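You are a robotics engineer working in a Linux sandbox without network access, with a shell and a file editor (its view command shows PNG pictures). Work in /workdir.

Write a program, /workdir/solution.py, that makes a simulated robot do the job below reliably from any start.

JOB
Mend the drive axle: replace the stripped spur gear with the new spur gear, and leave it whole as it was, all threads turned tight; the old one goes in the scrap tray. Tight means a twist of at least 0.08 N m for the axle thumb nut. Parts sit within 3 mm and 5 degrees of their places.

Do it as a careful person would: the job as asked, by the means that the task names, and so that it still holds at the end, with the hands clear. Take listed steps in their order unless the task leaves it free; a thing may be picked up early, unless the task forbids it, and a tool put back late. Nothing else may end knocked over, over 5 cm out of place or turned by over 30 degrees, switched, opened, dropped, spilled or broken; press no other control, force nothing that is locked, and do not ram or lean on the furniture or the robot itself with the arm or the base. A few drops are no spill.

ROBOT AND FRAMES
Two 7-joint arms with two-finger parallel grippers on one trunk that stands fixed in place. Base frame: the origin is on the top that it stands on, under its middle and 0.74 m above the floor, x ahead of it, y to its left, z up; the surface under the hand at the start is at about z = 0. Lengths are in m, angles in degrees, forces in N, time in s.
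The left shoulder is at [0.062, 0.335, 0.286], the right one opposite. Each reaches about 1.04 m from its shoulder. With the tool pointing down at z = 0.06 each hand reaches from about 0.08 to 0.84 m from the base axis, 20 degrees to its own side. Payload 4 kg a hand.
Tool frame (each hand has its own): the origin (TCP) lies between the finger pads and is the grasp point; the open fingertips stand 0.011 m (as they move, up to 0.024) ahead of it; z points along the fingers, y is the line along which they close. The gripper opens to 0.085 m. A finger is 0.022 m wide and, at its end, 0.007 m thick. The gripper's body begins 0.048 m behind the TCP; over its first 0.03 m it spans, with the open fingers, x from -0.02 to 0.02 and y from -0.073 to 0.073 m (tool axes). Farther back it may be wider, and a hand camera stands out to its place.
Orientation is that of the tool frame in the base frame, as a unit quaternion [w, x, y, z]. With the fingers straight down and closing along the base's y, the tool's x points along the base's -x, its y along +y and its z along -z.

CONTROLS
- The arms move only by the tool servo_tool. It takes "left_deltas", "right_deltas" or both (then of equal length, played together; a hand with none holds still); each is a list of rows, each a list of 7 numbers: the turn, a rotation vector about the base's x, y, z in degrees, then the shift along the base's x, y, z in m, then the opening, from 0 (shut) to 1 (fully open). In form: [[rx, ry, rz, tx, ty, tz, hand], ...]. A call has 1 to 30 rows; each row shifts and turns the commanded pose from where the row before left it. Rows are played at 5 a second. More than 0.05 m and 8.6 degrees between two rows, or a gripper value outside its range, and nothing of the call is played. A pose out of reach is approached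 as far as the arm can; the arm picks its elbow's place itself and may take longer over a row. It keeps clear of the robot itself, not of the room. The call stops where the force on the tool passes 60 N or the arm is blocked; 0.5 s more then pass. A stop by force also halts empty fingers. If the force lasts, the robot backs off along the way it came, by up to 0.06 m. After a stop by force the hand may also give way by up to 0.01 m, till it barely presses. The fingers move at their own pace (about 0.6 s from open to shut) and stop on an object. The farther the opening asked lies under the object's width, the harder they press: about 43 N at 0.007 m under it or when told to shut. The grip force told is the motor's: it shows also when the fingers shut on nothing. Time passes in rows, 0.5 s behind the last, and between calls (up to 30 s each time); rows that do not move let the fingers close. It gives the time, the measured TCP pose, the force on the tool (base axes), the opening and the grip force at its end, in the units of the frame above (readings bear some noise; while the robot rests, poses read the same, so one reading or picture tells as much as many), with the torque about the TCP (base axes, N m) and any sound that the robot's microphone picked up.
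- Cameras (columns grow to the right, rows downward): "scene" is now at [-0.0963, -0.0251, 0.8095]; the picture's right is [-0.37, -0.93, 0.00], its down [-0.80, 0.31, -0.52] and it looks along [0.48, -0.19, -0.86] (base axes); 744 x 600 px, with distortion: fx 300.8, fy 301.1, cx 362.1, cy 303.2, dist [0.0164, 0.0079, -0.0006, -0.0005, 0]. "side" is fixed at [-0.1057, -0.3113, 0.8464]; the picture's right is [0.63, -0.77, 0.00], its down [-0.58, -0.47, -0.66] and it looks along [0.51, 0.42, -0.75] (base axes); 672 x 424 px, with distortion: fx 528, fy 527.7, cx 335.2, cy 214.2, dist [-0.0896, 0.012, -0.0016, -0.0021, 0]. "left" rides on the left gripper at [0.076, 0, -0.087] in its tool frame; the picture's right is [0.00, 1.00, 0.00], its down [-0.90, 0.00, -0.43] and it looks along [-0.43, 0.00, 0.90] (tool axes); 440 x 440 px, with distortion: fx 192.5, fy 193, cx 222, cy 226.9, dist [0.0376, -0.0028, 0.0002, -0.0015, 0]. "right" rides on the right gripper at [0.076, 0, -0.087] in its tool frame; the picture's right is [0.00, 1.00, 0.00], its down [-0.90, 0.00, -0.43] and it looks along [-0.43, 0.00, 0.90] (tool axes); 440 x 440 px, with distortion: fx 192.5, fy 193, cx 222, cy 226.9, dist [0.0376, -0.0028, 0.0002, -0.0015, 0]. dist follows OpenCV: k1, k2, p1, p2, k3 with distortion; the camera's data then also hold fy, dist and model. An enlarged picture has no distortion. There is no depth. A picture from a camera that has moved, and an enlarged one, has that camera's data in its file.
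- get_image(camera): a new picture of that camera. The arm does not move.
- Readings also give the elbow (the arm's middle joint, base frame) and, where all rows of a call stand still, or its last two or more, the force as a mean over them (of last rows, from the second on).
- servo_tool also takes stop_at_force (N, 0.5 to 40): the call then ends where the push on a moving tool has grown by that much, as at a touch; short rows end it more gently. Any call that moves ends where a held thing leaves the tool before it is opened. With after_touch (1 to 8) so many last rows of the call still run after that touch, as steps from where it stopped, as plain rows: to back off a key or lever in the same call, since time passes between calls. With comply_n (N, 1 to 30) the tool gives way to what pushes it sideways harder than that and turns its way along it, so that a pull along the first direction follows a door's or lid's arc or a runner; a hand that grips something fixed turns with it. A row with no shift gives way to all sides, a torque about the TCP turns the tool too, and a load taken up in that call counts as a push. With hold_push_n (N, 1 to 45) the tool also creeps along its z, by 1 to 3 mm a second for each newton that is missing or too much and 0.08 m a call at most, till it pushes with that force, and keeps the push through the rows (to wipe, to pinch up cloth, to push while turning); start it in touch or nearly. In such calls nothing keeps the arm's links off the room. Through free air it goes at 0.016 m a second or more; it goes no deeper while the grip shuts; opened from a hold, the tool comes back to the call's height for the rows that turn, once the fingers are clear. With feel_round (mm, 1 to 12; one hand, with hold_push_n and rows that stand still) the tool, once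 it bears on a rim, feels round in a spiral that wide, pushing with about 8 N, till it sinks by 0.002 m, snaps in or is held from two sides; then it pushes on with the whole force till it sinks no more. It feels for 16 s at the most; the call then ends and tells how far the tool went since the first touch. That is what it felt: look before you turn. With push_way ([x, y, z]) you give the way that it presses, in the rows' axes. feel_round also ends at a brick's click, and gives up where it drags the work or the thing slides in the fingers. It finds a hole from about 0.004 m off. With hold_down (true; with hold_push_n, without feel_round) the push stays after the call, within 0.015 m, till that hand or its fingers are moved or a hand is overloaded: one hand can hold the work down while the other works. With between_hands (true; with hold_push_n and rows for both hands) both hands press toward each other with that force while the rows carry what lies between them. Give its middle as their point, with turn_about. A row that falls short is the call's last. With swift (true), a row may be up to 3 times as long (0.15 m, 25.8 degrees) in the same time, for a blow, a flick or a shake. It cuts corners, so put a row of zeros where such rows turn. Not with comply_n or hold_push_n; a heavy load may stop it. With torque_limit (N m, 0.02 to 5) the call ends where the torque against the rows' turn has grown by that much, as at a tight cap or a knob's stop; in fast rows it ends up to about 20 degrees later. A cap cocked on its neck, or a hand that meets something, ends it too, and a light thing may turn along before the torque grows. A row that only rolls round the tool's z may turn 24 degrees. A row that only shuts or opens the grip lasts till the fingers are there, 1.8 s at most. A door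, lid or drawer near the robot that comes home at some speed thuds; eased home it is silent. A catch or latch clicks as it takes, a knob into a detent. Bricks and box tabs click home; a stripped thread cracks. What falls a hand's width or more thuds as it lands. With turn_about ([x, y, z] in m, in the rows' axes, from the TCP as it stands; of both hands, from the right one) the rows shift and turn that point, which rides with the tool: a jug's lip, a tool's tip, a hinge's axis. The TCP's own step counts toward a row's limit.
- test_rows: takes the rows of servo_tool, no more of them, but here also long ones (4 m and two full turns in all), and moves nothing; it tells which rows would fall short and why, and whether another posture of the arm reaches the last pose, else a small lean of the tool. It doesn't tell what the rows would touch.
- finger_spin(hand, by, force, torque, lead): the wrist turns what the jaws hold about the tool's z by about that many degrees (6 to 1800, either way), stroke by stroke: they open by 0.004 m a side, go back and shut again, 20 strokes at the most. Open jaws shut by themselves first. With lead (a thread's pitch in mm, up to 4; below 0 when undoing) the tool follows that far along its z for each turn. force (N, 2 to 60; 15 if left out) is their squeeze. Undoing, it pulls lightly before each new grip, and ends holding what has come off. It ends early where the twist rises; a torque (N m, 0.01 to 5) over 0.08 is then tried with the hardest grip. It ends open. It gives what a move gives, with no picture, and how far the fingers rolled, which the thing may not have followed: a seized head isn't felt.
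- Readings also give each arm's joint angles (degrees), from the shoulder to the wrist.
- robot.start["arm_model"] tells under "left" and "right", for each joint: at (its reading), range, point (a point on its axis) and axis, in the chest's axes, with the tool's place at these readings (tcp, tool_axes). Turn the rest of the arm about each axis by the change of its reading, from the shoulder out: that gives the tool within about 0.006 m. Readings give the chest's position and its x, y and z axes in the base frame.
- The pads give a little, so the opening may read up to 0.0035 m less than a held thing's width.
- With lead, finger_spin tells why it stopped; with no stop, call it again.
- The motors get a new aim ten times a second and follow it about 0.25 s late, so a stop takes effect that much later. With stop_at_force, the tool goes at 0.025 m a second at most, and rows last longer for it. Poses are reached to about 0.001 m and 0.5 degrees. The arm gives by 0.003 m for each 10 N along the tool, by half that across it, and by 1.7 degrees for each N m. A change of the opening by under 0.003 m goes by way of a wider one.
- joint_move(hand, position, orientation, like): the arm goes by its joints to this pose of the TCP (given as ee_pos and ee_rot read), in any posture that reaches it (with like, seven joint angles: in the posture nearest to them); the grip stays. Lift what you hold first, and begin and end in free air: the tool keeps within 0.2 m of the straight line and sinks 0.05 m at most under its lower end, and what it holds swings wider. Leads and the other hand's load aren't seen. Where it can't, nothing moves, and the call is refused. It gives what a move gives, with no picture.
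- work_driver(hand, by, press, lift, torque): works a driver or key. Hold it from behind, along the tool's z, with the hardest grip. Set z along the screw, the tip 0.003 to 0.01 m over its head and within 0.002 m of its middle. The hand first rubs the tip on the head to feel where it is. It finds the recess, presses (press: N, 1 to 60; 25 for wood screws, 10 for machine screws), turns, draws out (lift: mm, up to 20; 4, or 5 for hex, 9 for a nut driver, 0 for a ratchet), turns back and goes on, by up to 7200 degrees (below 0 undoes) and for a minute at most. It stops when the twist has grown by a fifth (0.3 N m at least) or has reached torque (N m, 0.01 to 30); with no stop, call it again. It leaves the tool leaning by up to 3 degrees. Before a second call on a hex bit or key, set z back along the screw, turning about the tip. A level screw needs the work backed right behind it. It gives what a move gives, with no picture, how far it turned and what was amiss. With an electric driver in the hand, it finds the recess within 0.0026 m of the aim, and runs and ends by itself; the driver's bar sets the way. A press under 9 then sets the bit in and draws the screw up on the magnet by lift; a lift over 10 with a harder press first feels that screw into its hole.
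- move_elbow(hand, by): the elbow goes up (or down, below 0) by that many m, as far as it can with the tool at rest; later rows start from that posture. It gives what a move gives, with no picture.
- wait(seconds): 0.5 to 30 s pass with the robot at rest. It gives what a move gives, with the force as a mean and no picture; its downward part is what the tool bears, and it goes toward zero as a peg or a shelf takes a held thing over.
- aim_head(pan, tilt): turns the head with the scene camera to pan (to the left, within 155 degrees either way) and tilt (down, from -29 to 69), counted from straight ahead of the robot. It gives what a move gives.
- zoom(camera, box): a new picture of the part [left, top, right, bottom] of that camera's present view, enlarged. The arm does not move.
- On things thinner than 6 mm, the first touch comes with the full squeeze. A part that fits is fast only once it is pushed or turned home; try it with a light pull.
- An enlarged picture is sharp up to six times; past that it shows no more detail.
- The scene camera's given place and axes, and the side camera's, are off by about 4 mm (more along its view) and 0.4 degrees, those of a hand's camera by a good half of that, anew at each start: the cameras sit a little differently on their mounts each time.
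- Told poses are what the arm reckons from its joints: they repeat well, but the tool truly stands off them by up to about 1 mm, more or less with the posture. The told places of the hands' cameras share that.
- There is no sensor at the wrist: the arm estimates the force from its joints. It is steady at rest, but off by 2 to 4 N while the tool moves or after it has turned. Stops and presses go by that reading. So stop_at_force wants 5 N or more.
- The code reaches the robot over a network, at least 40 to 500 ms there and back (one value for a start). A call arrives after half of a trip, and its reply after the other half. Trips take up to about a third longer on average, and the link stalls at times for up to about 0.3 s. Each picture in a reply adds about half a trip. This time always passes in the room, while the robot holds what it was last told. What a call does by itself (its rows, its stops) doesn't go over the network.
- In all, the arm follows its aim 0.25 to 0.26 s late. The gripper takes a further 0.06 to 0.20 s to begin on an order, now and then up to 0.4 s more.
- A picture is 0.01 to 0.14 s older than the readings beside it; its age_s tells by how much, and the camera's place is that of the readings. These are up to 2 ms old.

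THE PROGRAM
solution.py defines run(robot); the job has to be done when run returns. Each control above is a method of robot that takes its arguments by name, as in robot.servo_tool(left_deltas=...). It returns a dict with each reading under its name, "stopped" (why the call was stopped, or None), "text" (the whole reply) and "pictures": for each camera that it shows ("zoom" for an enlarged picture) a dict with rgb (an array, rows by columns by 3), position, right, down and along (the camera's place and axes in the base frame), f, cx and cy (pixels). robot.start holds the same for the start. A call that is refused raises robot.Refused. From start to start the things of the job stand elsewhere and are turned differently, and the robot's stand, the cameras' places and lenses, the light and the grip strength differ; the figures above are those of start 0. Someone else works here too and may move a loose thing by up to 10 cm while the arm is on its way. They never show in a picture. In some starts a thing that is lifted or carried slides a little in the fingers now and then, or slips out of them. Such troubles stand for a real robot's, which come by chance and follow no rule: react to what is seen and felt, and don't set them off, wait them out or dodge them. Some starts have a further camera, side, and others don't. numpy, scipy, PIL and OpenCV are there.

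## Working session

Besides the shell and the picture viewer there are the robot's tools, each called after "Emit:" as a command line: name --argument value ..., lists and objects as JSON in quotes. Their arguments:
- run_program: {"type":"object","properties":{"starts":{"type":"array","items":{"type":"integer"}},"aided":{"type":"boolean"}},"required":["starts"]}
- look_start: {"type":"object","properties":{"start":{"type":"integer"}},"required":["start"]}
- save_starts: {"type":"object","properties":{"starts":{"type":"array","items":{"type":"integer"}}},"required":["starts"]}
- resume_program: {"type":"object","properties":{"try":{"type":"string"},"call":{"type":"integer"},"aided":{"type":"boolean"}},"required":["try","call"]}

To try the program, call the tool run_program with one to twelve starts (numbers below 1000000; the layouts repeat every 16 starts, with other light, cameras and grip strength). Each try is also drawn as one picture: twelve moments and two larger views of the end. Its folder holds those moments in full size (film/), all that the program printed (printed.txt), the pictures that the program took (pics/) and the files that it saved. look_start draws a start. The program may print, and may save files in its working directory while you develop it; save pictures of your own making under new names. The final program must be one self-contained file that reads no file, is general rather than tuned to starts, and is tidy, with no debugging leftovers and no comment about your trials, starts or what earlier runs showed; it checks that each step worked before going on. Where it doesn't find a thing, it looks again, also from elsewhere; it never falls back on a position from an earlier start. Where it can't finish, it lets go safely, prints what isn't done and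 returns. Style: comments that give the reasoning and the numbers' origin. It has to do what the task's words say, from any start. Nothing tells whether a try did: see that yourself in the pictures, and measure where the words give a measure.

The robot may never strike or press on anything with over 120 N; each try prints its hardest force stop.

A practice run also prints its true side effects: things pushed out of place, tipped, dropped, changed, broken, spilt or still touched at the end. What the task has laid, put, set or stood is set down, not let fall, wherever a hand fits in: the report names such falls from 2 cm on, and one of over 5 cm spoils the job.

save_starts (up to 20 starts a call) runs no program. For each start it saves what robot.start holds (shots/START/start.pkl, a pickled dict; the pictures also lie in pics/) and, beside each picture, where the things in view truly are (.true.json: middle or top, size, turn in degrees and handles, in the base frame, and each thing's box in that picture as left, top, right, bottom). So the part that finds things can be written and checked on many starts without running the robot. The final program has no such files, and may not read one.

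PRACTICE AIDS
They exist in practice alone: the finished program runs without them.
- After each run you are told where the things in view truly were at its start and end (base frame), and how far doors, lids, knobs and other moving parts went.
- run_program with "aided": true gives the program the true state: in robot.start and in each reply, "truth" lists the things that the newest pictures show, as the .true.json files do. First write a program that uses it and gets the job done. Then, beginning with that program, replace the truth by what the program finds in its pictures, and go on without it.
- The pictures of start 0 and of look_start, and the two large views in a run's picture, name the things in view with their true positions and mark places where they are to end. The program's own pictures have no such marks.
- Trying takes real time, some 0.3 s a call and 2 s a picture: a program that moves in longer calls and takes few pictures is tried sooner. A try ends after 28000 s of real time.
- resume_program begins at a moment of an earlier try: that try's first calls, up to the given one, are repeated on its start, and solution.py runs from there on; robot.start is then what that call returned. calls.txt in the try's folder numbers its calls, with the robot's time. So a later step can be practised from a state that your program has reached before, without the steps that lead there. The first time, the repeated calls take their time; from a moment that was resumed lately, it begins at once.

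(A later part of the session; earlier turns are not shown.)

```bash
cd /workdir; python3 -c "
import pickle,json,glob
import numpy as np, cv2
ims=[]
for i in range(16):
    s=pickle.load(open(f'shots/{i}/start.pkl','rb'))
    seen={}
    for f in glob.glob(f'shots/{i}/pics/*.true.json'):
        for o in json.load(open(f))['things']: seen[o['name']]=o
    print(i,'axle',seen['foam wheel']['centre'][:2],seen['foam wheel']['yaw'],'new',seen['new spur gear']['centre'],seen['new spur gear']['tilt'],'tray',seen['scrap']['top'][:2],seen['scrap']['yaw'],'leaf',seen['drive axle leaflet']['centre'][:2],seen['drive axle leaflet']['yaw'], [(c,p['rgb'].shape[:2],p['f']) for c,p in s['pictures'].items()])
    im=s['pictures']['scene']['rgb'][:,:,::-1].copy()
    im=cv2.resize(im,(744,600))
    cv2.putText(im,str(i),(10,30),0,1,(0,255,255),2)
    ims.append(im)
for k in range(4):
    a=ims[4*k:4*k+4]
    cv2.imwrite(f'pics/m{k}.png',np.vstack([np.hstack(a[:2]),np.hstack(a[2:])]))
"
```

```text
0 axle [0.377, -0.07] -90.0 new [0.26, 0.032, 0.005] 0 tray [0.397, 0.095] -87.0 leaf [0.609, -0.025] -98.0 [('scene', (600, 744), 300.8), ('right', (440, 440), 192.5), ('left', (440, 440), 192.5), ('side', (424, 672), 528.0)]
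1 axle [0.277, -0.07] -90.0 new [0.275, -0.211, 0.005] 0 tray [0.297, 0.095] -87.0 leaf [0.512, -0.142] -86.0 [('scene', (600, 744), 375.9), ('right', (440, 440), 192.5), ('left', (440, 440), 192.5), ('side', (424, 672), 500.3)]
2 axle [0.277, -0.12] -90.0 new [0.282, -0.051, 0.005] 2 tray [0.28, -0.235] -19.0 leaf [0.508, 0.003] -85.0 [('scene', (600, 744), 275.5), ('right', (440, 440), 192.5), ('left', (440, 440), 192.5), ('side', (424, 672), 528.0)]
3 axle [0.327, -0.07] -90.0 new [0.35, -0.268, 0.005] 0 tray [0.347, 0.095] -87.0 leaf [0.561, 0.039] -85.0 [('scene', (600, 744), 333.6), ('right', (440, 440), 192.5), ('left', (440, 440), 192.5), ('side', (424, 672), 514.4)]
4 axle [0.377, -0.12] -90.0 new [0.46, -0.146, 0.005] 0 tray [0.397, 0.045] -87.0 leaf [0.624, -0.034] -86.0 [('scene', (600, 744), 306.1), ('right', (440, 440), 192.5), ('left', (440, 440), 192.5), ('side', (424, 672), 528.0)]
5 axle [0.377, -0.12] -90.0 new [0.436, -0.196, 0.005] 0 tray [0.397, 0.045] -87.0 leaf [0.601, -0.053] -95.0 [('scene', (600, 744), 278.0), ('right', (440, 440), 192.5), ('left', (440, 440), 192.5), ('side', (424, 672), 528.0)]
6 axle [0.175, 0.005] -45.0 new [0.228, -0.254, 0.005] 0 tray [0.072, 0.136] -42.0 leaf [0.364, 0.165] -47.0 [('scene', (600, 744), 286.8), ('right', (440, 440), 192.5), ('left', (440, 440), 192.5), ('side', (424, 672), 503.7)]
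7 axle [0.277, -0.07] -90.0 new [0.363, -0.112, 0.005] 0 tray [0.297, 0.095] -87.0 leaf [0.532, -0.16] -86.0 [('scene', (600, 744), 379.1), ('right', (440, 440), 192.5), ('left', (440, 440), 192.5), ('side', (424, 672), 508.6)]
8 axle [0.277, -0.07] -90.0 new [0.384, -0.107, 0.005] 0 tray [0.297, 0.095] -87.0 leaf [0.532, -0.098] -91.0 [('scene', (600, 744), 382.5), ('right', (440, 440), 192.5), ('left', (440, 440), 192.5), ('side', (424, 672), 515.8)]
9 axle [0.277, -0.07] -90.0 new [0.191, -0.159, 0.005] 0 tray [0.297, 0.095] -87.0 leaf [0.517, -0.06] -95.0 [('scene', (600, 744), 283.8), ('right', (440, 440), 192.5), ('left', (440, 440), 192.5), ('side', (424, 672), 480.8)]
10 axle [0.377, -0.07] -90.0 new [0.256, -0.064, 0.005] 0 tray [0.397, 0.095] -87.0 leaf [0.604, -0.051] -82.0 [('scene', (600, 744), 290.1), ('right', (440, 440), 192.5), ('left', (440, 440), 192.5), ('side', (424, 672), 528.0)]
11 axle [0.277, -0.17] -90.0 new [0.216, -0.323, 0.005] 0 tray [0.297, -0.005] -87.0 leaf [0.515, -0.221] -85.0 [('scene', (600, 744), 335.4), ('right', (440, 440), 192.5), ('left', (440, 440), 192.5), ('side', (424, 672), 528.0)]
12 axle [0.277, -0.12] -90.0 new [0.304, -0.244, 0.005] 0 tray [0.183, -0.185] -164.0 leaf [0.538, -0.105] -93.0 [('scene', (600, 744), 290.0), ('right', (440, 440), 192.5), ('left', (440, 440), 192.5), ('side', (424, 672), 474.7)]
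13 axle [0.377, -0.07] -90.0 new [0.25, -0.065, 0.005] 0 tray [0.397, 0.095] -87.0 leaf [0.619, -0.162] -97.0 [('scene', (600, 744), 384.8), ('right', (440, 440), 192.5), ('left', (440, 440), 192.5), ('side', (424, 672), 528.0)]
14 axle [0.175, 0.005] -45.0 new [0.317, -0.078, 0.005] 0 tray [0.124, -0.085] 37.0 leaf [0.34, 0.172] -44.0 [('scene', (600, 744), 300.4), ('right', (440, 440), 192.5), ('left', (440, 440), 192.5), ('side', (424, 672), 528.0)]
15 axle [0.277, -0.07] -90.0 new [0.198, -0.213, 0.005] 0 tray [0.297, 0.095] -87.0 leaf [0.491, -0.08] -88.0 [('scene', (600, 744), 283.0), ('right', (440, 440), 192.5), ('left', (440, 440), 192.5), ('side', (424, 672), 498.4)]
```

View /workdir/pics/m0.png

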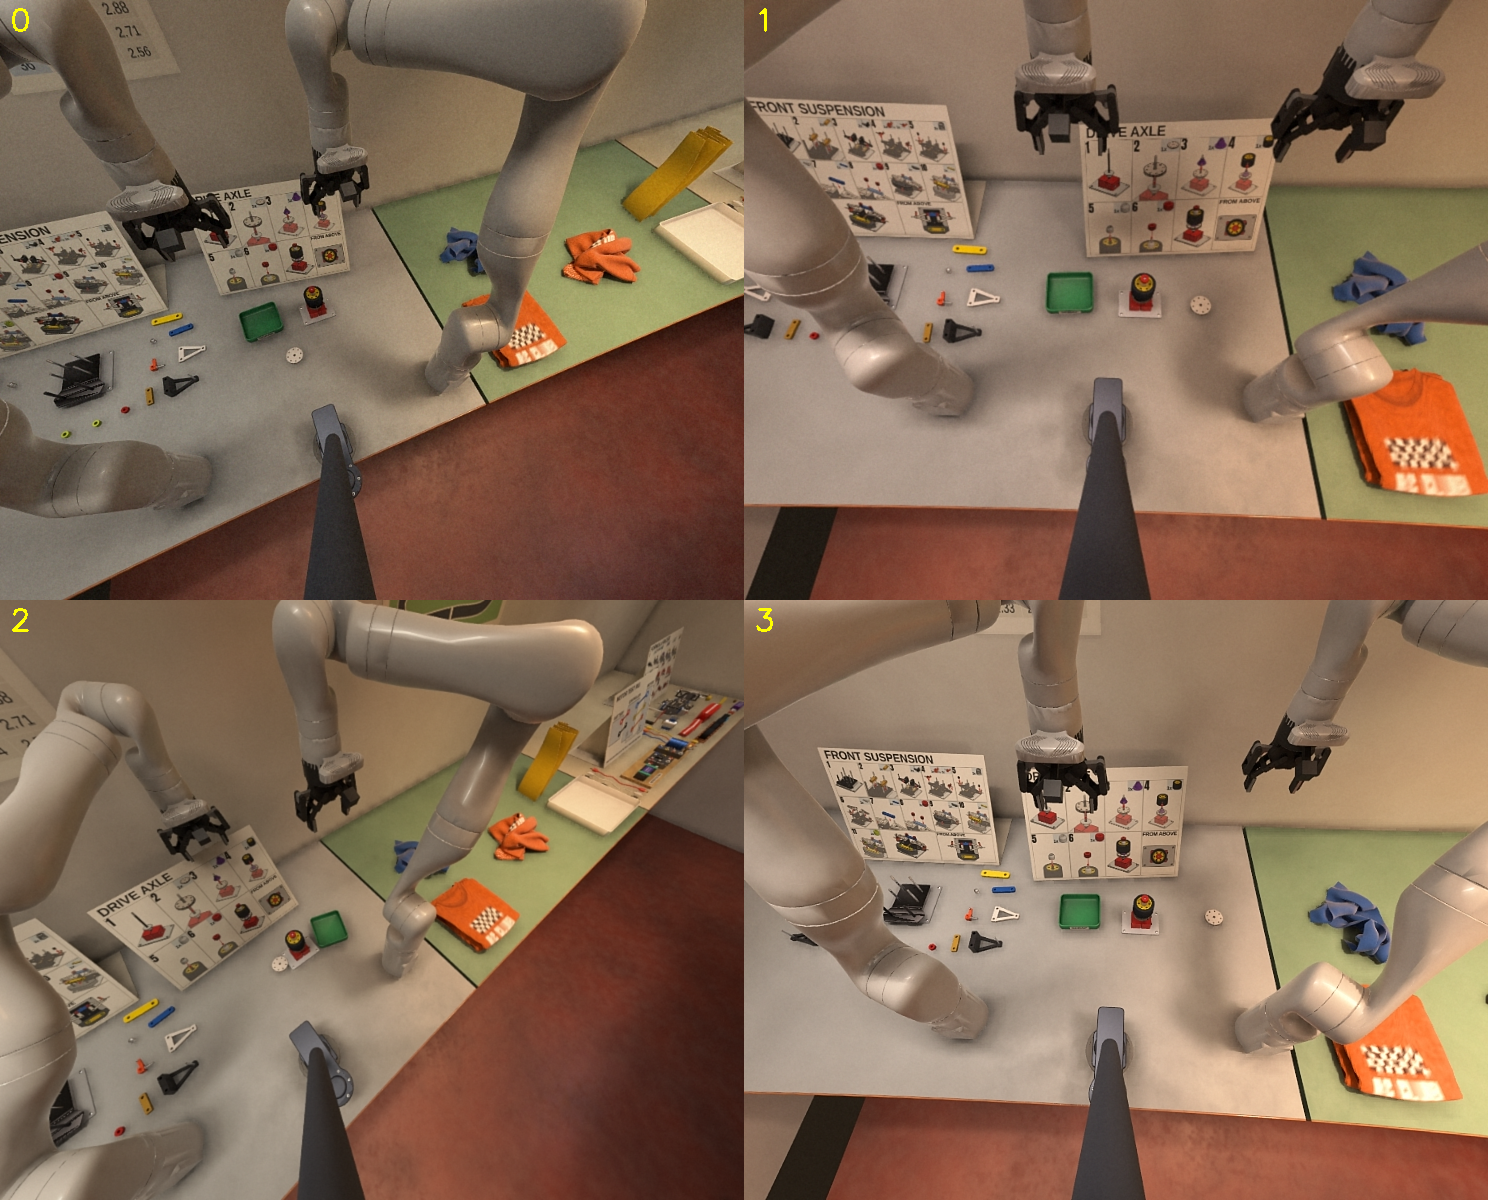

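View /workdir/pics/m1.png

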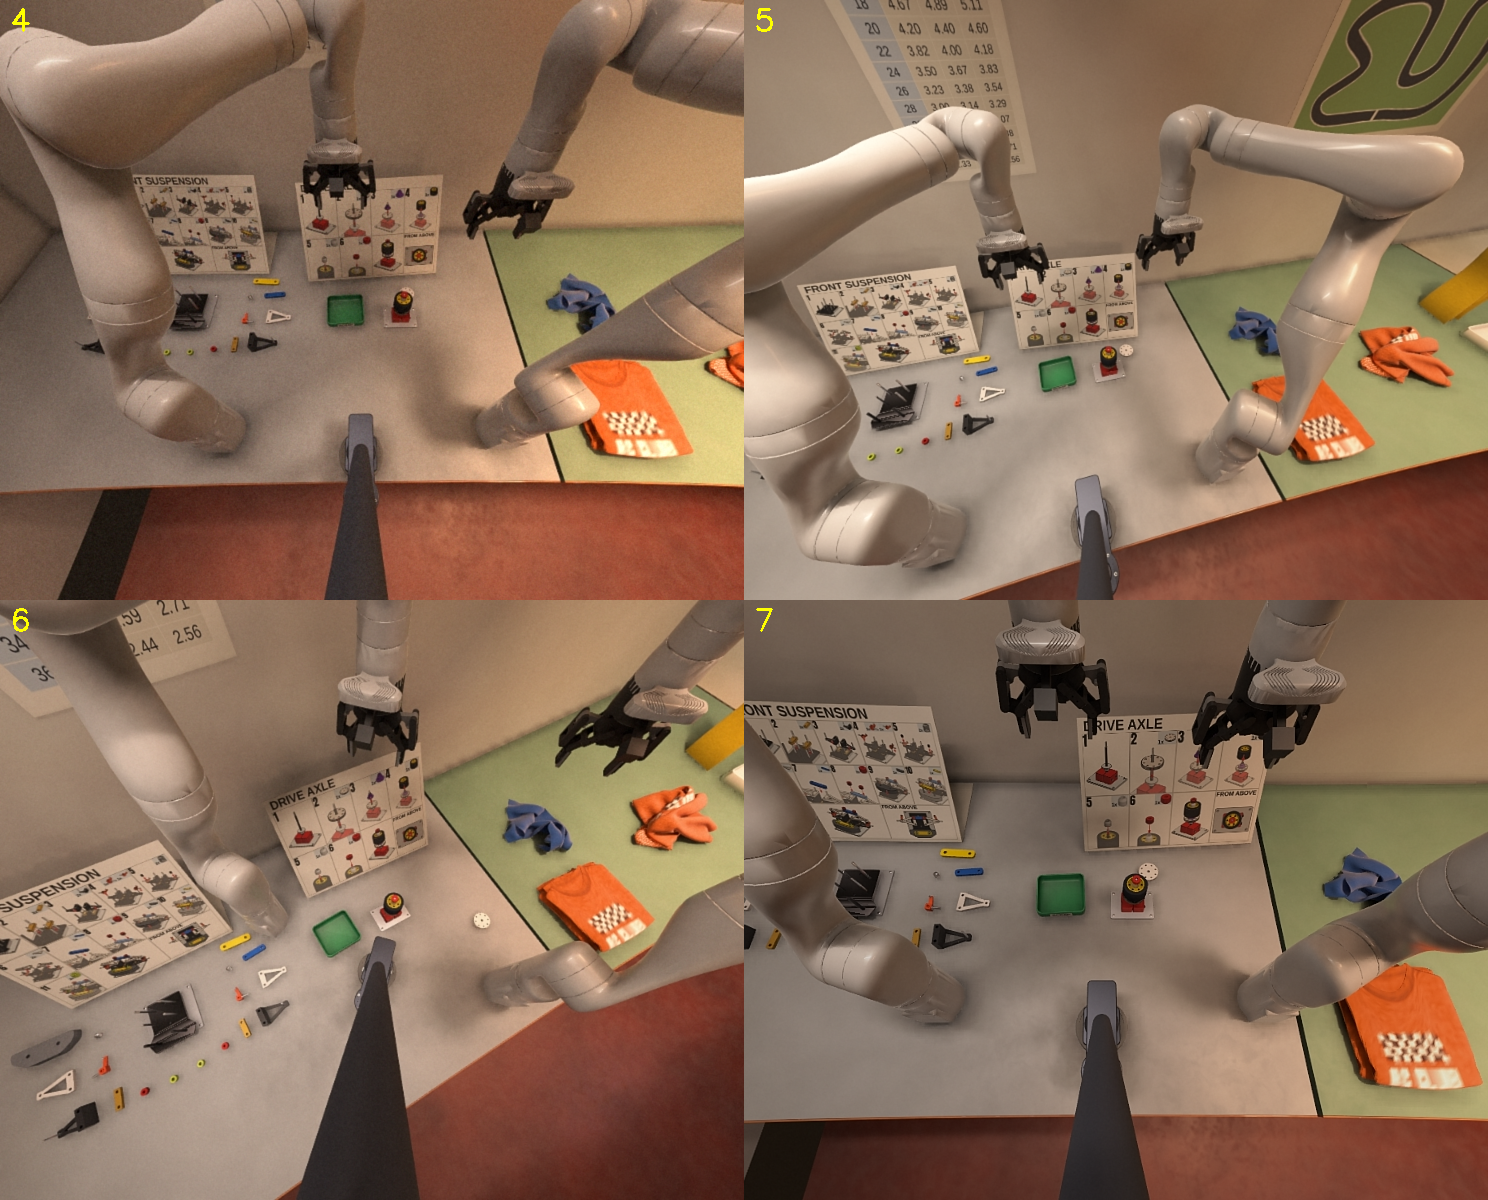

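```bash
mkdir -p /workdir/dev; cd /workdir; cat > dev/base0.py <<'EOF'
import numpy as np, cv2, pickle, math
from scipy.spatial.transform import Rotation as Rot

def q2R(q): return Rot.from_quat([q[1],q[2],q[3],q[0]]).as_matrix()
def R2q(R):
    q=Rot.from_matrix(R).as_quat(); return [float(q[3]),float(q[0]),float(q[1]),float(q[2])]
DOWN=np.diag([-1.,1,-1])
def down(yaw,pitch=0): return Rot.from_euler('z',yaw,degrees=True).as_matrix()@Rot.from_euler('y',-pitch,degrees=True).as_matrix()@DOWN
def project(p,P):
    P=np.atleast_2d(P)-p['position']
    x=P@p['right'];y=P@p['down'];z=P@p['along']
    x=x/z;y=y/z
    d=p.get('dist')
    if d is not None:
        k1,k2,p1,p2,k3=d; r2=x*x+y*y; g=1+k1*r2+k2*r2*r2+k3*r2**3
        x,y=x*g+2*p1*x*y+p2*(r2+2*x*x), y*g+p1*(r2+2*y*y)+2*p2*x*y
    return np.stack([p['f']*x+p['cx'],p.get('fy',p['f'])*y+p['cy']],1)
class Bot:
    def __init__(s,robot):
        s.r=robot; s.last=robot.start; s.grip={h:min(1,s.last[h+'_opening']/0.085) for h in('left','right')}
        s.n=0
    def pose(s,h): return np.array(s.last[h+'_ee_pos']),q2R(s.last[h+'_ee_rot'])
    def move(s,h,p,R=None,grip=None,step=0.04,**kw):
        p0,R0=s.pose(h)
        if R is None:R=R0
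        if grip is not None:s.grip[h]=grip
        d=np.array(p)-p0; rv=Rot.from_matrix(R@R0.T).as_rotvec(degrees=True)
        n=max(1,math.ceil(np.linalg.norm(d)/step),math.ceil(np.linalg.norm(rv)/8))
        rows=[[*map(float,rv/n),*map(float,d/n),s.grip[h]]]*n
        for i in range(0,n,30):
            s.last=s.r.servo_tool(**{h+'_deltas':rows[i:i+30]},**kw)
            if s.last['stopped']: print('STOP',s.last['stopped']);break
        return s.last
    def zoom(s,cam,P,half,name):
        pic=s.r.get_image(camera=cam)['pictures'][cam]
        u,v=project(pic,P)[0]
        H,W=pic['rgb'].shape[:2]
        u=min(max(u,half),W-half);v=min(max(v,half),H-half)
        r=s.r.zoom(camera=cam,box=[int(u-half),int(v-half),int(u+half),int(v+half)])
        z=r['pictures']['zoom']
        print(name,{k:(v if k!='rgb' else v.shape) for k,v in z.items()})
        pickle.dump(z,open(name+'.pkl','wb'))
        return r
EOF
cat dev/base0.py > solution.py; cat >> solution.py <<'EOF'
def run(robot):
    b=Bot(robot)
    print(robot.start['truth'])
    A=np.array([0.377,-0.07,0])
    r=b.move('left',[0.3,0.35,0.39]); print(r['text']); print(r.keys(), r['pictures'].keys())
    b.move('right',[0.35,-0.025,0.25],down(-8,40))
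    r=b.zoom('right',[0.58,-0.025,0.133],130,'leaf'); print(r['text']); print(r.keys())
    b.zoom('right',[0.59,0.08,0.17],60,'leaf1')
    b.zoom('right',[0.58,-0.12,0.17],60,'leaf2')
    b.zoom('right',[0.55,0.08,0.06],60,'leaf3')
    b.zoom('right',[0.53,-0.12,0.06],60,'leaf4')
    b.move('right',[0.377,-0.16,0.25],down(90,20))
    r=b.move('right',[0.377,-0.16,0.12],down(90,50)); print(r['text'])
    r=b.zoom('right',A+[0,0,0.07],90,'side'); print(r['truth'])
    r=b.zoom('right',A+[0,0,0.115],37,'side1')
    r=b.zoom('right',A+[0,0,0.06],37,'side2')
    b.move('right',[0.377,-0.16,0.2],down(90,0))
    b.move('right',[0.377,-0.07,0.17],down(90,0))
    r=b.zoom('right',A+[0,0,0.115],50,'top')
EOF
```

```text
(no output)
```

Emit:
run_program --starts '[0]' --aided true

```text
start 0: the program ran to its end; ended at 21 s after 24 calls; force stops 0; side effects: none; picture: runs/002_start0/film.png
truly, at the start (base frame, m): new spur gear middle [0.26, 0.032, 0.005], turned 86.0 degrees; foam wheel middle [0.377, -0.07, 0.089], turned -90.0 degrees; thrust cone middle [0.377, -0.07, 0.109], turned -90.0 degrees; axle thumb nut middle [0.377, -0.07, 0.122], turned -90.0 degrees; stripped spur gear middle [0.377, -0.07, 0.055], turned -90.0 degrees; scrap top [0.397, 0.095, 0.004], turned -87.0 degrees; drive axle leaflet middle [0.609, -0.025, 0.133], turned -98.0 degrees; scrap tray middle [0.397, 0.095, 0.013], turned -87.0 degrees; upper wishbone middle [0.38, 0.296, 0.004], turned -94.0 degrees; lower wishbone middle [0.293, 0.326, 0.023], turned -87.0 degrees; cross brace middle [0.462, 0.32, 0.004], turned -85.0 degrees
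truly, at the end (base frame, m): new spur gear middle [0.26, 0.032, 0.005], turned 86.0 degrees; foam wheel middle [0.377, -0.07, 0.089], turned -90.0 degrees; thrust cone middle [0.377, -0.07, 0.109], turned -90.0 degrees; axle thumb nut middle [0.377, -0.07, 0.122], turned -90.0 degrees; stripped spur gear middle [0.377, -0.07, 0.055], turned -90.0 degrees; scrap top [0.397, 0.095, 0.004], turned -87.0 degrees; scrap tray middle [0.397, 0.095, 0.013], turned -87.0 degrees; drive axle leaflet middle [0.609, -0.025, 0.133], turned -98.0 degrees; lower wishbone middle [0.293, 0.326, 0.023], turned -87.0 degrees; riser block middle [0.292, 0.41, 0.004], turned -86.0 degrees; right steering block middle [0.378, 0.386, 0.009], turned -95.0 degrees; upper wishbone middle [0.38, 0.296, 0.004], turned -94.0 degrees; thumb nut middle [0.277, 0.465, 0.006], turned -90.0 degrees; kingpin spring middle [0.452, 0.395, 0.006], turned -90.0 degrees; cross brace middle [0.462, 0.32, 0.004], turned -85.0 degrees; bumper plate middle [0.514, 0.355, 0.004], turned -93.0 degrees
116]}, {'name': 'axle thumb nut', 'centre': [0.377, -0.07, 0.122], 'size': [0.017, 0.017, 0.011], 'yaw': -90.0, 'tilt': 0, 'foot_top_z': [0.117, 0.128]}, {'name': 'stripped spur gear', 'centre': [0.377, -0.07, 0.055], 'size': [0.048, 0.048, 0.01], 'yaw': -90.0, 'tilt': 0, 'foot_top_z': [0.05, 0.06]}, {'name': 'scrap', 'top': [0.397, 0.095, 0.004], 'size': [0.104, 0.094], 'yaw': -87.0}, {'name': 'drive axle leaflet', 'centre': [0.609, -0.025, 0.133], 'size': [0.42, 0.193, 0.265], 'yaw': -98.0, 'tilt': 0, 'foot_top_z': [0.0, 0.265]}, {'name': 'scrap tray', 'centre': [0.397, 0.095, 0.013], 'size': [0.11, 0.1, 0.025], 'yaw': -87.0, 'tilt': 0, 'foot_top_z': [0.0, 0.025]}, {'name': 'lower wishbone', 'centre': [0.293, 0.326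, 0.023], 'size': [0.072, 0.046, 0.045], 'yaw': -87.0, 'tilt': 0, 'foot_top_z': [0.0, 0.045]}, {'name': 'riser block', 'centre': [0.292, 0.41, 0.004], 'size': [0.014, 0.046, 0.008], 'yaw': -86.0, 'tilt': 0, 'foot_top_z': [0.0, 0.008]}, {'name': 'right steering block', 'centre': [0.378, 0.386, 0.009], 'size': [0.036, 0.038, 0.017], 'yaw': -95.0, 'tilt': 0, 'foot_top_z': [0.0, 0.017]}, {'name': 'upper wishbone', 'centre': [0.38, 0.296, 0.004], 'size': [0.072, 0.046, 0.008], 'yaw': -94.0, 'tilt': 0, 'foot_top_z': [0.0, 0.008]}, {'name': 'thumb nut', 'centre': [0.277, 0.465, 0.006], 'size': [0.015, 0.015, 0.011], 'yaw': -90.0, 'tilt': 0, 'foot_top_z': [0.0, 0.011]}, {'name': 'kingpin spring', 'centre': [0.452, 0.395, 0.006], 'size': [0.012, 0.012, 0.012], 'yaw': -90.0, 'tilt': 0, 'foot_top_z': [0.0, 0.012]}, {'name': 'cross brace', 'centre': [0.462, 0.32, 0.004], 'size': [0.066, 0.016, 0.008], 'yaw': -85.0, 'tilt': 0, 'foot_top_z': [0.0, 0.008]}]
side1 {'position': array([ 0.3756, -0.2734,  0.1605]), 'right': array([-1.    ,  0.0063, -0.003 ]), 'down': array([-5.000e-04,  3.654e-01,  9.309e-01]), 'along': array([ 0.0069,  0.9308, -0.3654]), 'f': 1146.2, 'cx': 219.7, 'cy': 47.9, 'age_s': 0.042, 'rgb': (440, 440, 3)}
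side2 {'position': array([ 0.3755, -0.2734,  0.1605]), 'right': array([-1.    ,  0.0063, -0.0028]), 'down': array([-3.000e-04,  3.654e-01,  9.309e-01]), 'along': array([ 0.0068,  0.9309, -0.3654]), 'f': 1146.2, 'cx': 219.7, 'cy': 319.7, 'age_s': 0.041, 'rgb': (440, 440, 3)}
top {'position': array([ 0.3767, -0.1448,  0.2568]), 'right': array([-1.e+00,  9.e-04, -8.e-04]), 'down': array([5.000e-04, 9.027e-01, 4.303e-01]), 'along': array([ 0.0011,  0.4303, -0.9027]), 'f': 849.2, 'cx': 224.0, 'cy': 189.1, 'age_s': 0.05, 'rgb': (440, 440, 3)}
```

```bash
cd /workdir; ls -R runs/002_start0; cat runs/002_start0/calls.txt | cut -c1-200; cut -c1-420 runs/002_start0/printed.txt | head -70
```

```text
runs/002_start0:
calls.txt
film
film.png
leaf.pkl
leaf1.pkl
leaf2.pkl
leaf3.pkl
leaf4.pkl
pics
printed.txt
side.pkl
side1.pkl
side2.pkl
solution.py
top.pkl

runs/002_start0/film:
00_0s.png
01_0s.png
02_5s.png
03_5s.png
04_5s.png
05_13s.png
06_13s.png
07_19s.png
08_19s.png
09_19s.png
10_21s.png
11_21s.png

runs/002_start0/pics:
000_left.json
000_left.png
000_right.json
000_right.png
000_scene.json
000_scene.png
000_side.json
000_side.png
003_right.json
003_right.png
005_zoom.json
005_zoom.png
006_right.json
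006_right.png
007_zoom.json
007_zoom.png
008_right.json
008_right.png
009_zoom.json
009_zoom.png
010_right.json
010_right.png
011_zoom.json
011_zoom.png
012_right.json
012_right.png
013_zoom.json
013_zoom.png
017_right.json
017_right.png
018_zoom.json
018_zoom.png
019_right.json
019_right.png
020_zoom.json
020_zoom.png
021_right.json
021_right.png
022_zoom.json
022_zoom.png
026_right.json
026_right.png
027_zoom.json
027_zoom.png
1 2.5 s servo_tool
2 4.9 s servo_tool
3 5.1 s get_image
4 5.4 s zoom
5 5.8 s get_image
6 6.2 s zoom
7 6.5 s get_image
8 6.9 s zoom
9 7.2 s get_image
10 7.5 s zoom
11 7.9 s get_image
12 8.2 s zoom
13 13.3 s servo_tool
14 15.1 s servo_tool
15 15.4 s get_image
16 15.7 s zoom
17 16.0 s get_image
18 16.4 s zoom
19 16.7 s get_image
20 17.0 s zoom
21 19.0 s servo_tool
22 20.3 s servo_tool
23 20.5 s get_image
24 20.8 s zoom
[{'name': 'new spur gear', 'centre': [0.26, 0.032, 0.005], 'size': [0.048, 0.048, 0.01], 'yaw': 86.0, 'tilt': 0, 'foot_top_z': [0.0, 0.01]}, {'name': 'foam wheel', 'centre': [0.377, -0.07, 0.089], 'size': [0.052, 0.052, 0.034], 'yaw': -90.0, 'tilt': 0, 'foot_top_z': [0.072, 0.106]}, {'name': 'thrust cone', 'centre': [0.377, -0.07, 0.109], 'size': [0.015, 0.015, 0.014], 'yaw': -90.0, 'tilt': 0, 'foot_top_z': [0.102, 0
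clock: 2.5
left_ee_pos: [0.3002, 0.3501, 0.3903]
left_ee_rot: [0.003, -0.003, 1.0, -0.002]
left_contact_force: [-0.8, 0.0, -0.9]
left_torque: [-0.13, -0.2, 0.06]
left_opening: 0.0851
left_grasp_force: 0.1
left_joint angles: [31.7, -12.9, 27.8, 101.0, 5.7, 90.2, 175.1]
left_elbow: [-0.0142, 0.383, 0.697]
right_ee_pos: [0.4256, -0.175, 0.3409]
right_ee_rot: [0.001, 0.001, 1.0, 0.001]
right_contact_force: [0.9, 0.2, 1.4]
right_torque: [-0.19, 0.05, -0.11]
right_opening: 0.0851
right_grasp_force: 0.0
right_joint angles: [-11.2, 16.9, -46.0, 85.7, 12.1, 82.5, 144.8]
right_elbow: [0.174, -0.36, 0.6902]
left joints allow a turn about the tool's z of: [0.0, -360.0]
chest position: [0.0001, 0.0, 0.2858]
chest axes: [[1.0, 0.0, 0.0], [0.0, 1.0, 0.0], [0.0, 0.0, 1.0]]
head pan, tilt: [-21.5, 59.0]
dict_keys(['stopped', 'text', 'clock', 'left_ee_pos', 'left_ee_rot', 'left_contact_force', 'left_torque', 'left_opening', 'left_grasp_force', 'left_joint angles', 'left_elbow', 'right_ee_pos', 'right_ee_rot', 'right_contact_force', 'right_torque', 'right_opening', 'right_grasp_force', 'right_joint angles', 'right_elbow', "left joints allow a turn about the tool's z of", 'chest position', 'chest axes', 'head pan, tilt
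leaf {'position': array([ 0.2365, -0.0083,  0.2692]), 'right': array([ 0.1424,  0.9898, -0.0051]), 'down': array([ 0.4149, -0.0551,  0.9082]), 'along': array([ 0.8987, -0.1314, -0.4186]), 'f': 331.0, 'cx': 191.4, 'cy': 203.4, 'age_s': 0.046, 'rgb': (440, 440, 3)}
1.72 times; it has an f, cx and cy of its own
dict_keys(['stopped', 'text', '1.72 times; it has an f, cx and cy of its own', 'truth', 'pictures'])
leaf1 {'position': array([ 0.2365, -0.0083,  0.2694]), 'right': array([ 0.1424,  0.9898, -0.0046]), 'down': array([ 0.4149, -0.0555,  0.9081]), 'along': array([ 0.8987, -0.1313, -0.4186]), 'f': 712.1, 'cx': -57.4, 'cy': 117.4, 'age_s': 0.038, 'rgb': (440, 440, 3)}
leaf2 {'position': array([ 0.2365, -0.0083,  0.2693]), 'right': array([ 0.1424,  0.9898, -0.0048]), 'down': array([ 0.415 , -0.0554,  0.9081]), 'along': array([ 0.8986, -0.1313, -0.4187]), 'f': 712.1, 'cx': 340.2, 'cy': 110.1, 'age_s': 0.024, 'rgb': (440, 440, 3)}
leaf3 {'position': array([ 0.2365, -0.0083,  0.2693]), 'right': array([ 0.1425,  0.9898, -0.0048]), 'down': array([ 0.415 , -0.0554,  0.9081]), 'along': array([ 0.8986, -0.1314, -0.4187]), 'f': 712.6, 'cx': -39.6, 'cy': 350.9, 'age_s': 0.04, 'rgb': (440, 440, 3)}
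leaf4 {'position': array([ 0.2365, -0.0083,  0.2693]), 'right': array([ 0.1425,  0.9898, -0.0048]), 'down': array([ 0.415 , -0.0554,  0.9081]), 'along': array([ 0.8986, -0.1314, -0.4187]), 'f': 712.1, 'cx': 350.9, 'cy': 339.9, 'age_s': 0.033, 'rgb': (440, 440, 3)}
clock: 15.1
left_ee_pos: [0.3003, 0.3498, 0.3901]
left_ee_rot: [0.002, -0.004, 1.0, -0.002]
left_contact_force: [-0.9, -0.6, 0.2]
left_torque: [-0.05, -0.12, 0.07]
left_opening: 0.0851
left_grasp_force: 0.0
left_joint angles: [31.6, -12.8, 27.5, 101.0, 5.7, 90.1, 175.0]
left_elbow: [-0.0138, 0.3831, 0.6971]
right_ee_pos: [0.3765, -0.159, 0.1484]
right_ee_rot: [0.262, -0.655, 0.659, 0.259]
right_contact_force: [0.5, -0.5, 0.7]
right_torque: [-0.3, 0.03, -0.3]
right_opening: 0.0851
right_grasp_force: 0.1
right_joint angles: [-19.7, 120.2, -158.2, 128.7, 80.5, 117.3, 175.5]
right_elbow: [0.3978, -0.4692, 0.0761]
right hand out of reach, approached as far as the arm can: row 4 (row 4: joint 6, 7 at its end (1 is at the shoulder); short by 0.029 m and 7.0 degrees)
right joints allow a turn about the tool's z of: [360.0, 0.0]
chest position: [0.0001, 0.0, 0.2858]
chest axes: [[1.0, 0.0, 0.0], [0.0, 1.0, 0.0], [0.0, 0.0, 1.0]]
head pan, tilt: [-21.5, 59.0]
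side {'position': array([ 0.3755, -0.2734,  0.1604]), 'right': array([-1.    ,  0.0063, -0.0028]), 'down': array([-3.000e-04,  3.655e-01,  9.309e-01]), 'along': array([ 0.0068,  0.9308, -0.3655]), 'f': 474.2, 'cx': 219.5, 'cy': 241.3, 'age_s': 0.039, 'rgb': (440, 440, 3)}
[{'name': 'new spur gear', 'centre': [0.26, 0.032, 0.005], 'size': [0.048, 0.048, 0.01], 'yaw': 86.0, 'tilt': 0, 'foot_top_z': [0.0, 0.01]}, {'name': 'drive hub', 'centre': [0.377, -0.07, 0.07], 'size': [0.027, 0.027, 0.019], 'yaw': -90.0, 'tilt': 0, 'foot_top_z': [0.06, 0.079]}, {'name': 'foam wheel', 'centre': [0.377, -0.07, 0.089], 'size': [0.052, 0.052, 0.034], 'yaw': -90.0, 'tilt': 0, 'foot_top_z': [0.072, 0.106
side1 {'position': array([ 0.3756, -0.2734,  0.1605]), 'right': array([-1.    ,  0.0063, -0.003 ]), 'down': array([-5.000e-04,  3.654e-01,  9.309e-01]), 'along': array([ 0.0069,  0.9308, -0.3654]), 'f': 1146.2, 'cx': 219.7, 'cy': 47.9, 'age_s': 0.042, 'rgb': (440, 440, 3)}
side2 {'position': array([ 0.3755, -0.2734,  0.1605]), 'right': array([-1.    ,  0.0063, -0.0028]), 'down': array([-3.000e-04,  3.654e-01,  9.309e-01]), 'along': array([ 0.0068,  0.9309, -0.3654]), 'f': 1146.2, 'cx': 219.7, 'cy': 319.7, 'age_s': 0.041, 'rgb': (440, 440, 3)}
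top {'position': array([ 0.3767, -0.1448,  0.2568]), 'right': array([-1.e+00,  9.e-04, -8.e-04]), 'down': array([5.000e-04, 9.027e-01, 4.303e-01]), 'along': array([ 0.0011,  0.4303, -0.9027]), 'f': 849.2, 'cx': 224.0, 'cy': 189.1, 'age_s': 0.05, 'rgb': (440, 440, 3)}
```

```bash
cd /workdir; cat > dev/mont.py <<'EOF'
import sys,cv2,numpy as np
out=sys.argv[1]; cols=int(sys.argv[2]); fs=sys.argv[3:]
size=None
if fs[0].startswith('s='): size=int(fs[0][2:]); fs=fs[1:]
ims=[cv2.imread(f) for f in fs]
h,w=ims[0].shape[:2]
if size: h,w=int(h*size/w),size
ims=[cv2.resize(i,(w,h),interpolation=cv2.INTER_AREA if i.shape[1]>w else cv2.INTER_CUBIC) for i in ims]
for i,f in zip(ims,fs): cv2.putText(i,f.replace('runs/','').replace('pics/','').replace('.png','')[-34:],(3,12),0,0.4,(0,255,255),1)
while len(ims)%cols: ims.append(ims[0]*0)
cv2.imwrite(out,np.vstack([np.hstack(ims[i:i+cols]) for i in range(0,len(ims),cols)]))
EOF
python3 dev/mont.py pics/a.png 3 runs/002_start0/pics/*zoom.png
```

```text
(no output)
```

View /workdir/pics/a.png

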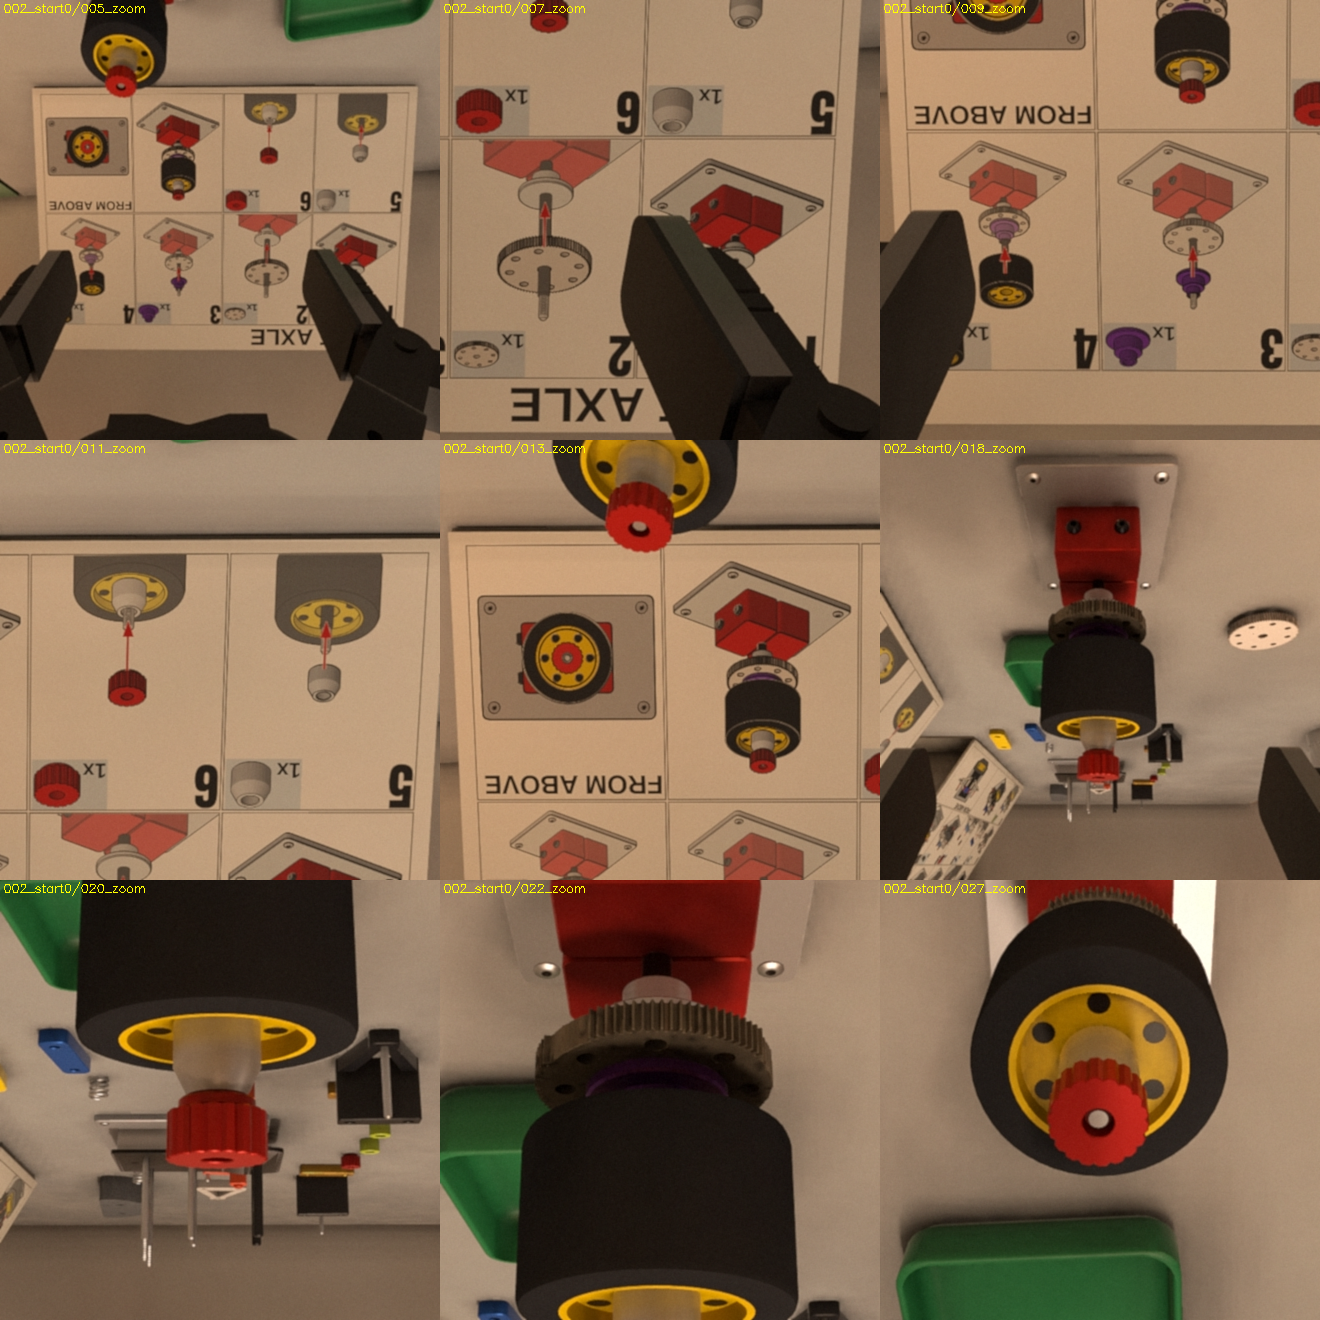

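View /workdir/pics/m3.png

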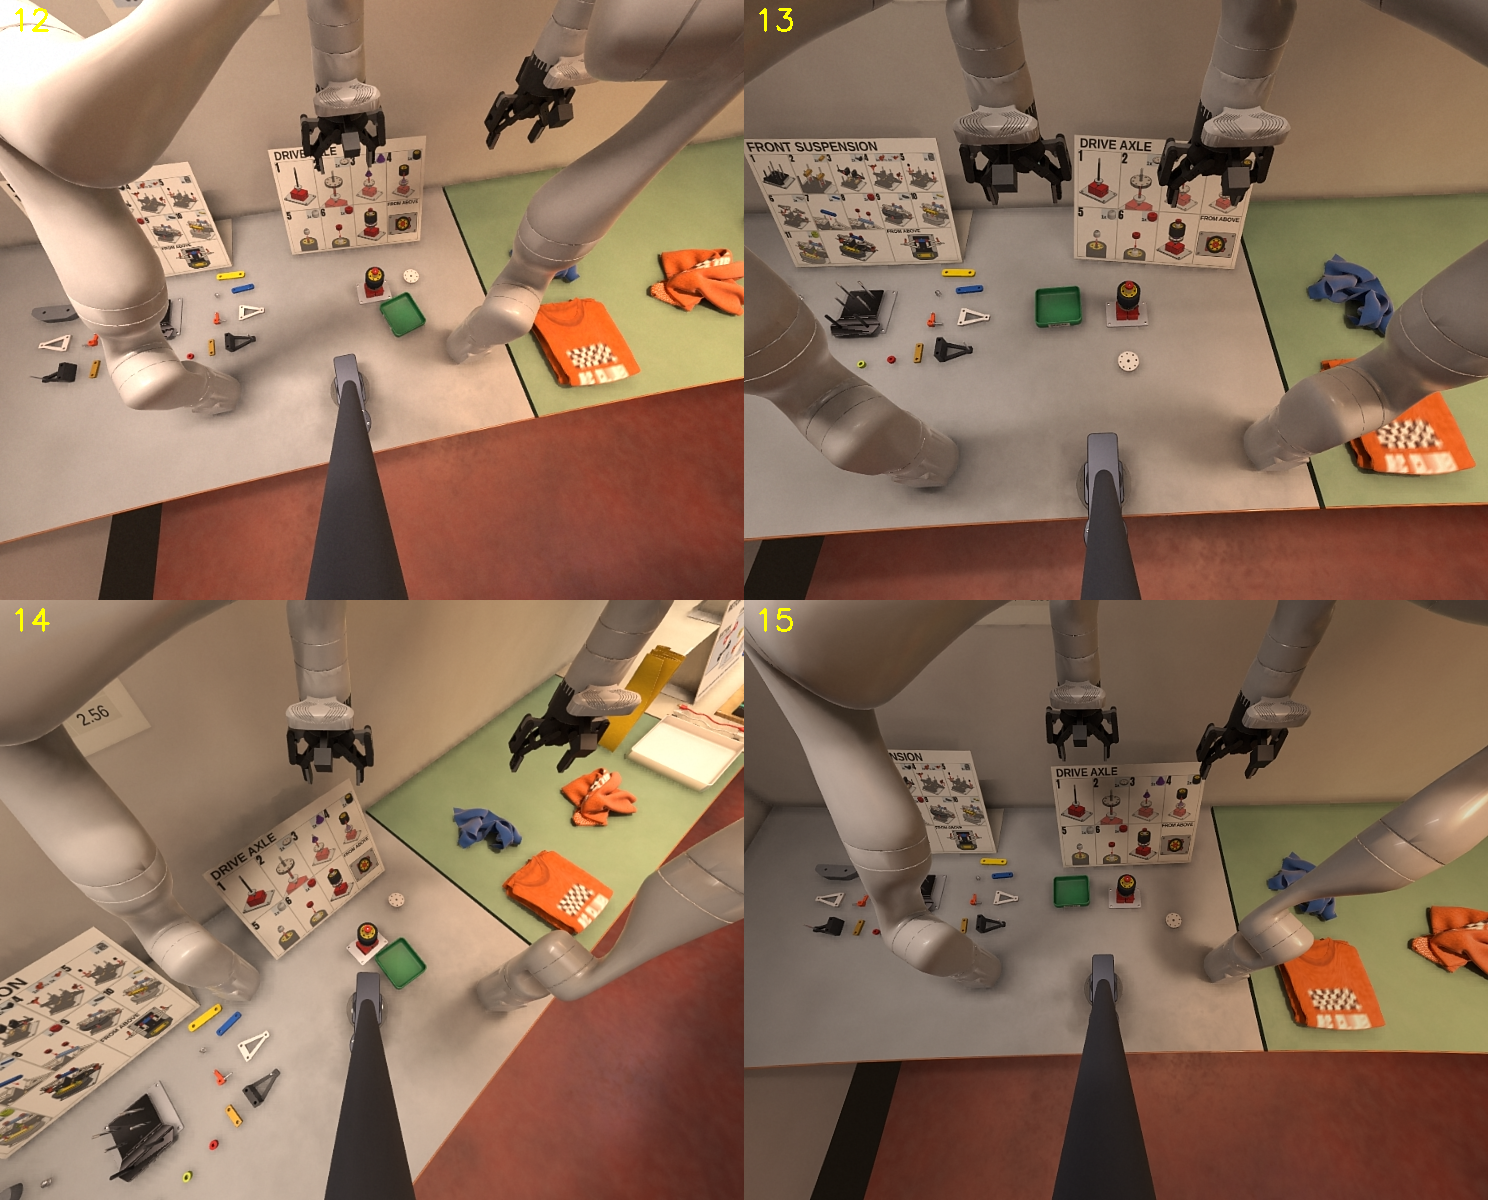

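View /workdir/runs/002_start0/film.png

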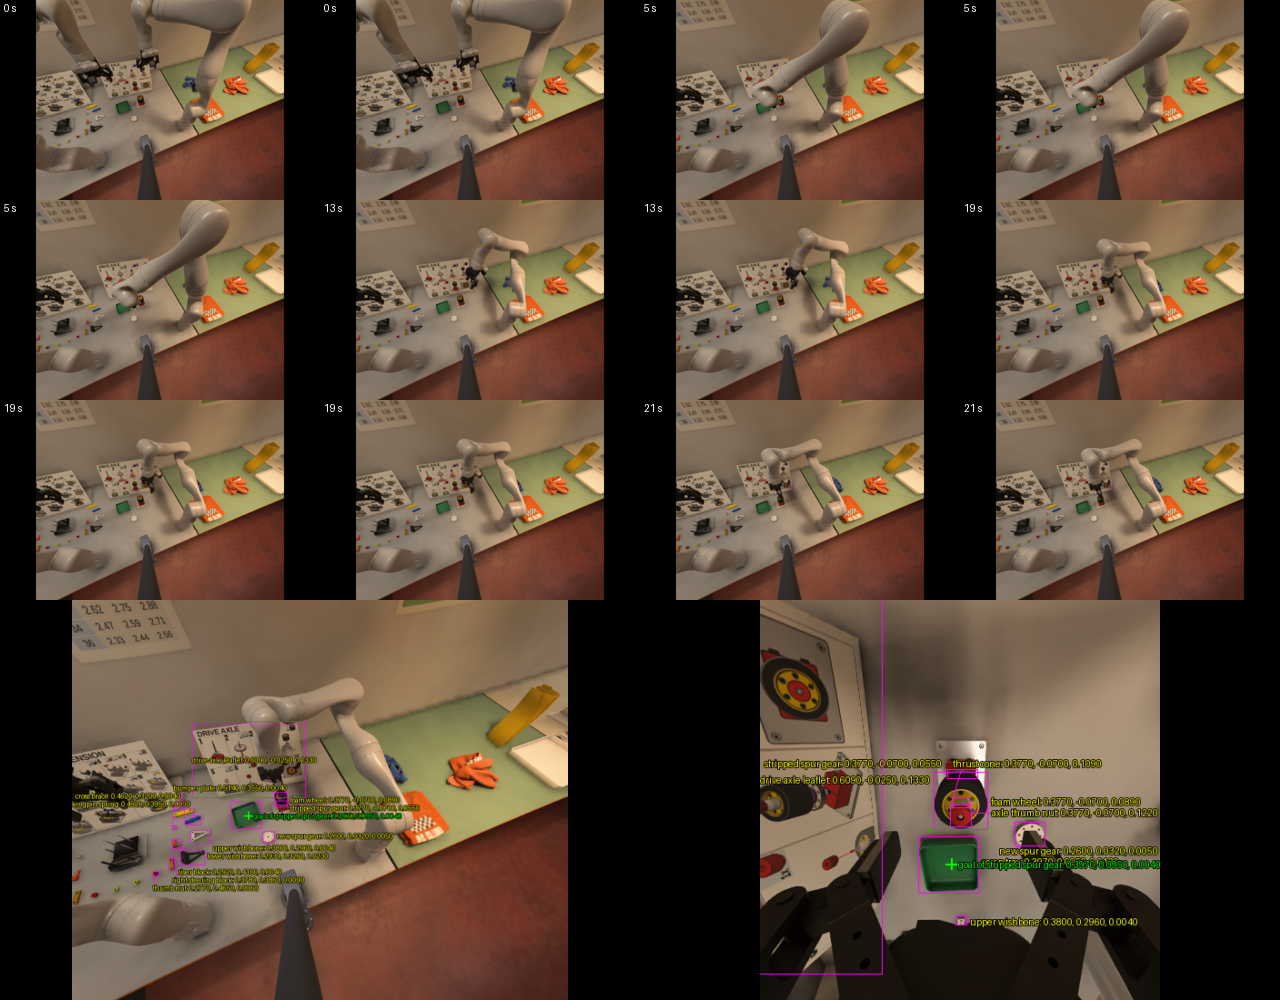

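```bash
cd /workdir; cat >> dev/base0.py <<'EOF'
def brief(r,h='right'):
    known=('clock','left_','right_','chest','head')
    extra=[l for l in r['text'].split('\n') if not l.startswith(known)]
    print(' t',r['clock'],'p',r[h+'_ee_pos'],'q',r[h+'_ee_rot'],'F',r[h+'_contact_force'],'T',r[h+'_torque'],'o',r[h+'_opening'],'g',r[h+'_grasp_force'],'j',r[h+'_joint angles'],'ez',r[h+'_elbow'][2],'|',r['stopped'],extra)
def truth(r,*names):
    for o in r.get('truth',[]):
        if any(n in o['name'] for n in names): print('   TRUE',o['name'],o.get('centre'),o.get('yaw'),o.get('tilt'),o.get('foot_top_z'))
EOF
cat dev/base0.py > solution.py; cat >> solution.py <<'EOF'
def run(robot):
    b=Bot(robot)
    A=np.array([0.377,-0.07,0])
    brief(b.move('left',[0.3,0.35,0.39],down(90)),'left')
    R=down(-90)
    brief(b.move('right',[0.33,-0.2,0.3],R))
    for o in (0,17,27,48,60,85):
        brief(b.move('right',[0.33,-0.2,0.032],R,grip=o/85))
        brief(robot.servo_tool(right_deltas=[[0,0,0,0,0,0,o/85]]*3))
        b.last=robot.servo_tool(right_deltas=[[0,0,0,0,0,-0.001,o/85]]*25,stop_at_force=6);brief(b.last)
        b.last=robot.wait(seconds=0.6);brief(b.last)
    b.move('right',[0.33,-0.2,0.2],R,grip=0.4)
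    b.move('right',A+[0,0,0.2],R)
    b.move('right',A+[0,0,0.142],R)
    brief(b.move('right',A+[0,0,0.142],R))
    b.zoom('right',A+[0,0,0.122],37,'n0')
    for i in range(8):
        b.last=robot.finger_spin(hand='right',by=-360,force=20,lead=-1.0); brief(b.last)
        truth(robot.get_image(camera='right'),'axle thumb')
        if b.last['right_grasp_force']>5: break
    b.zoom('right',A+[0,0,0.128],37,'n1')
EOF
```

```text
(no output)
```

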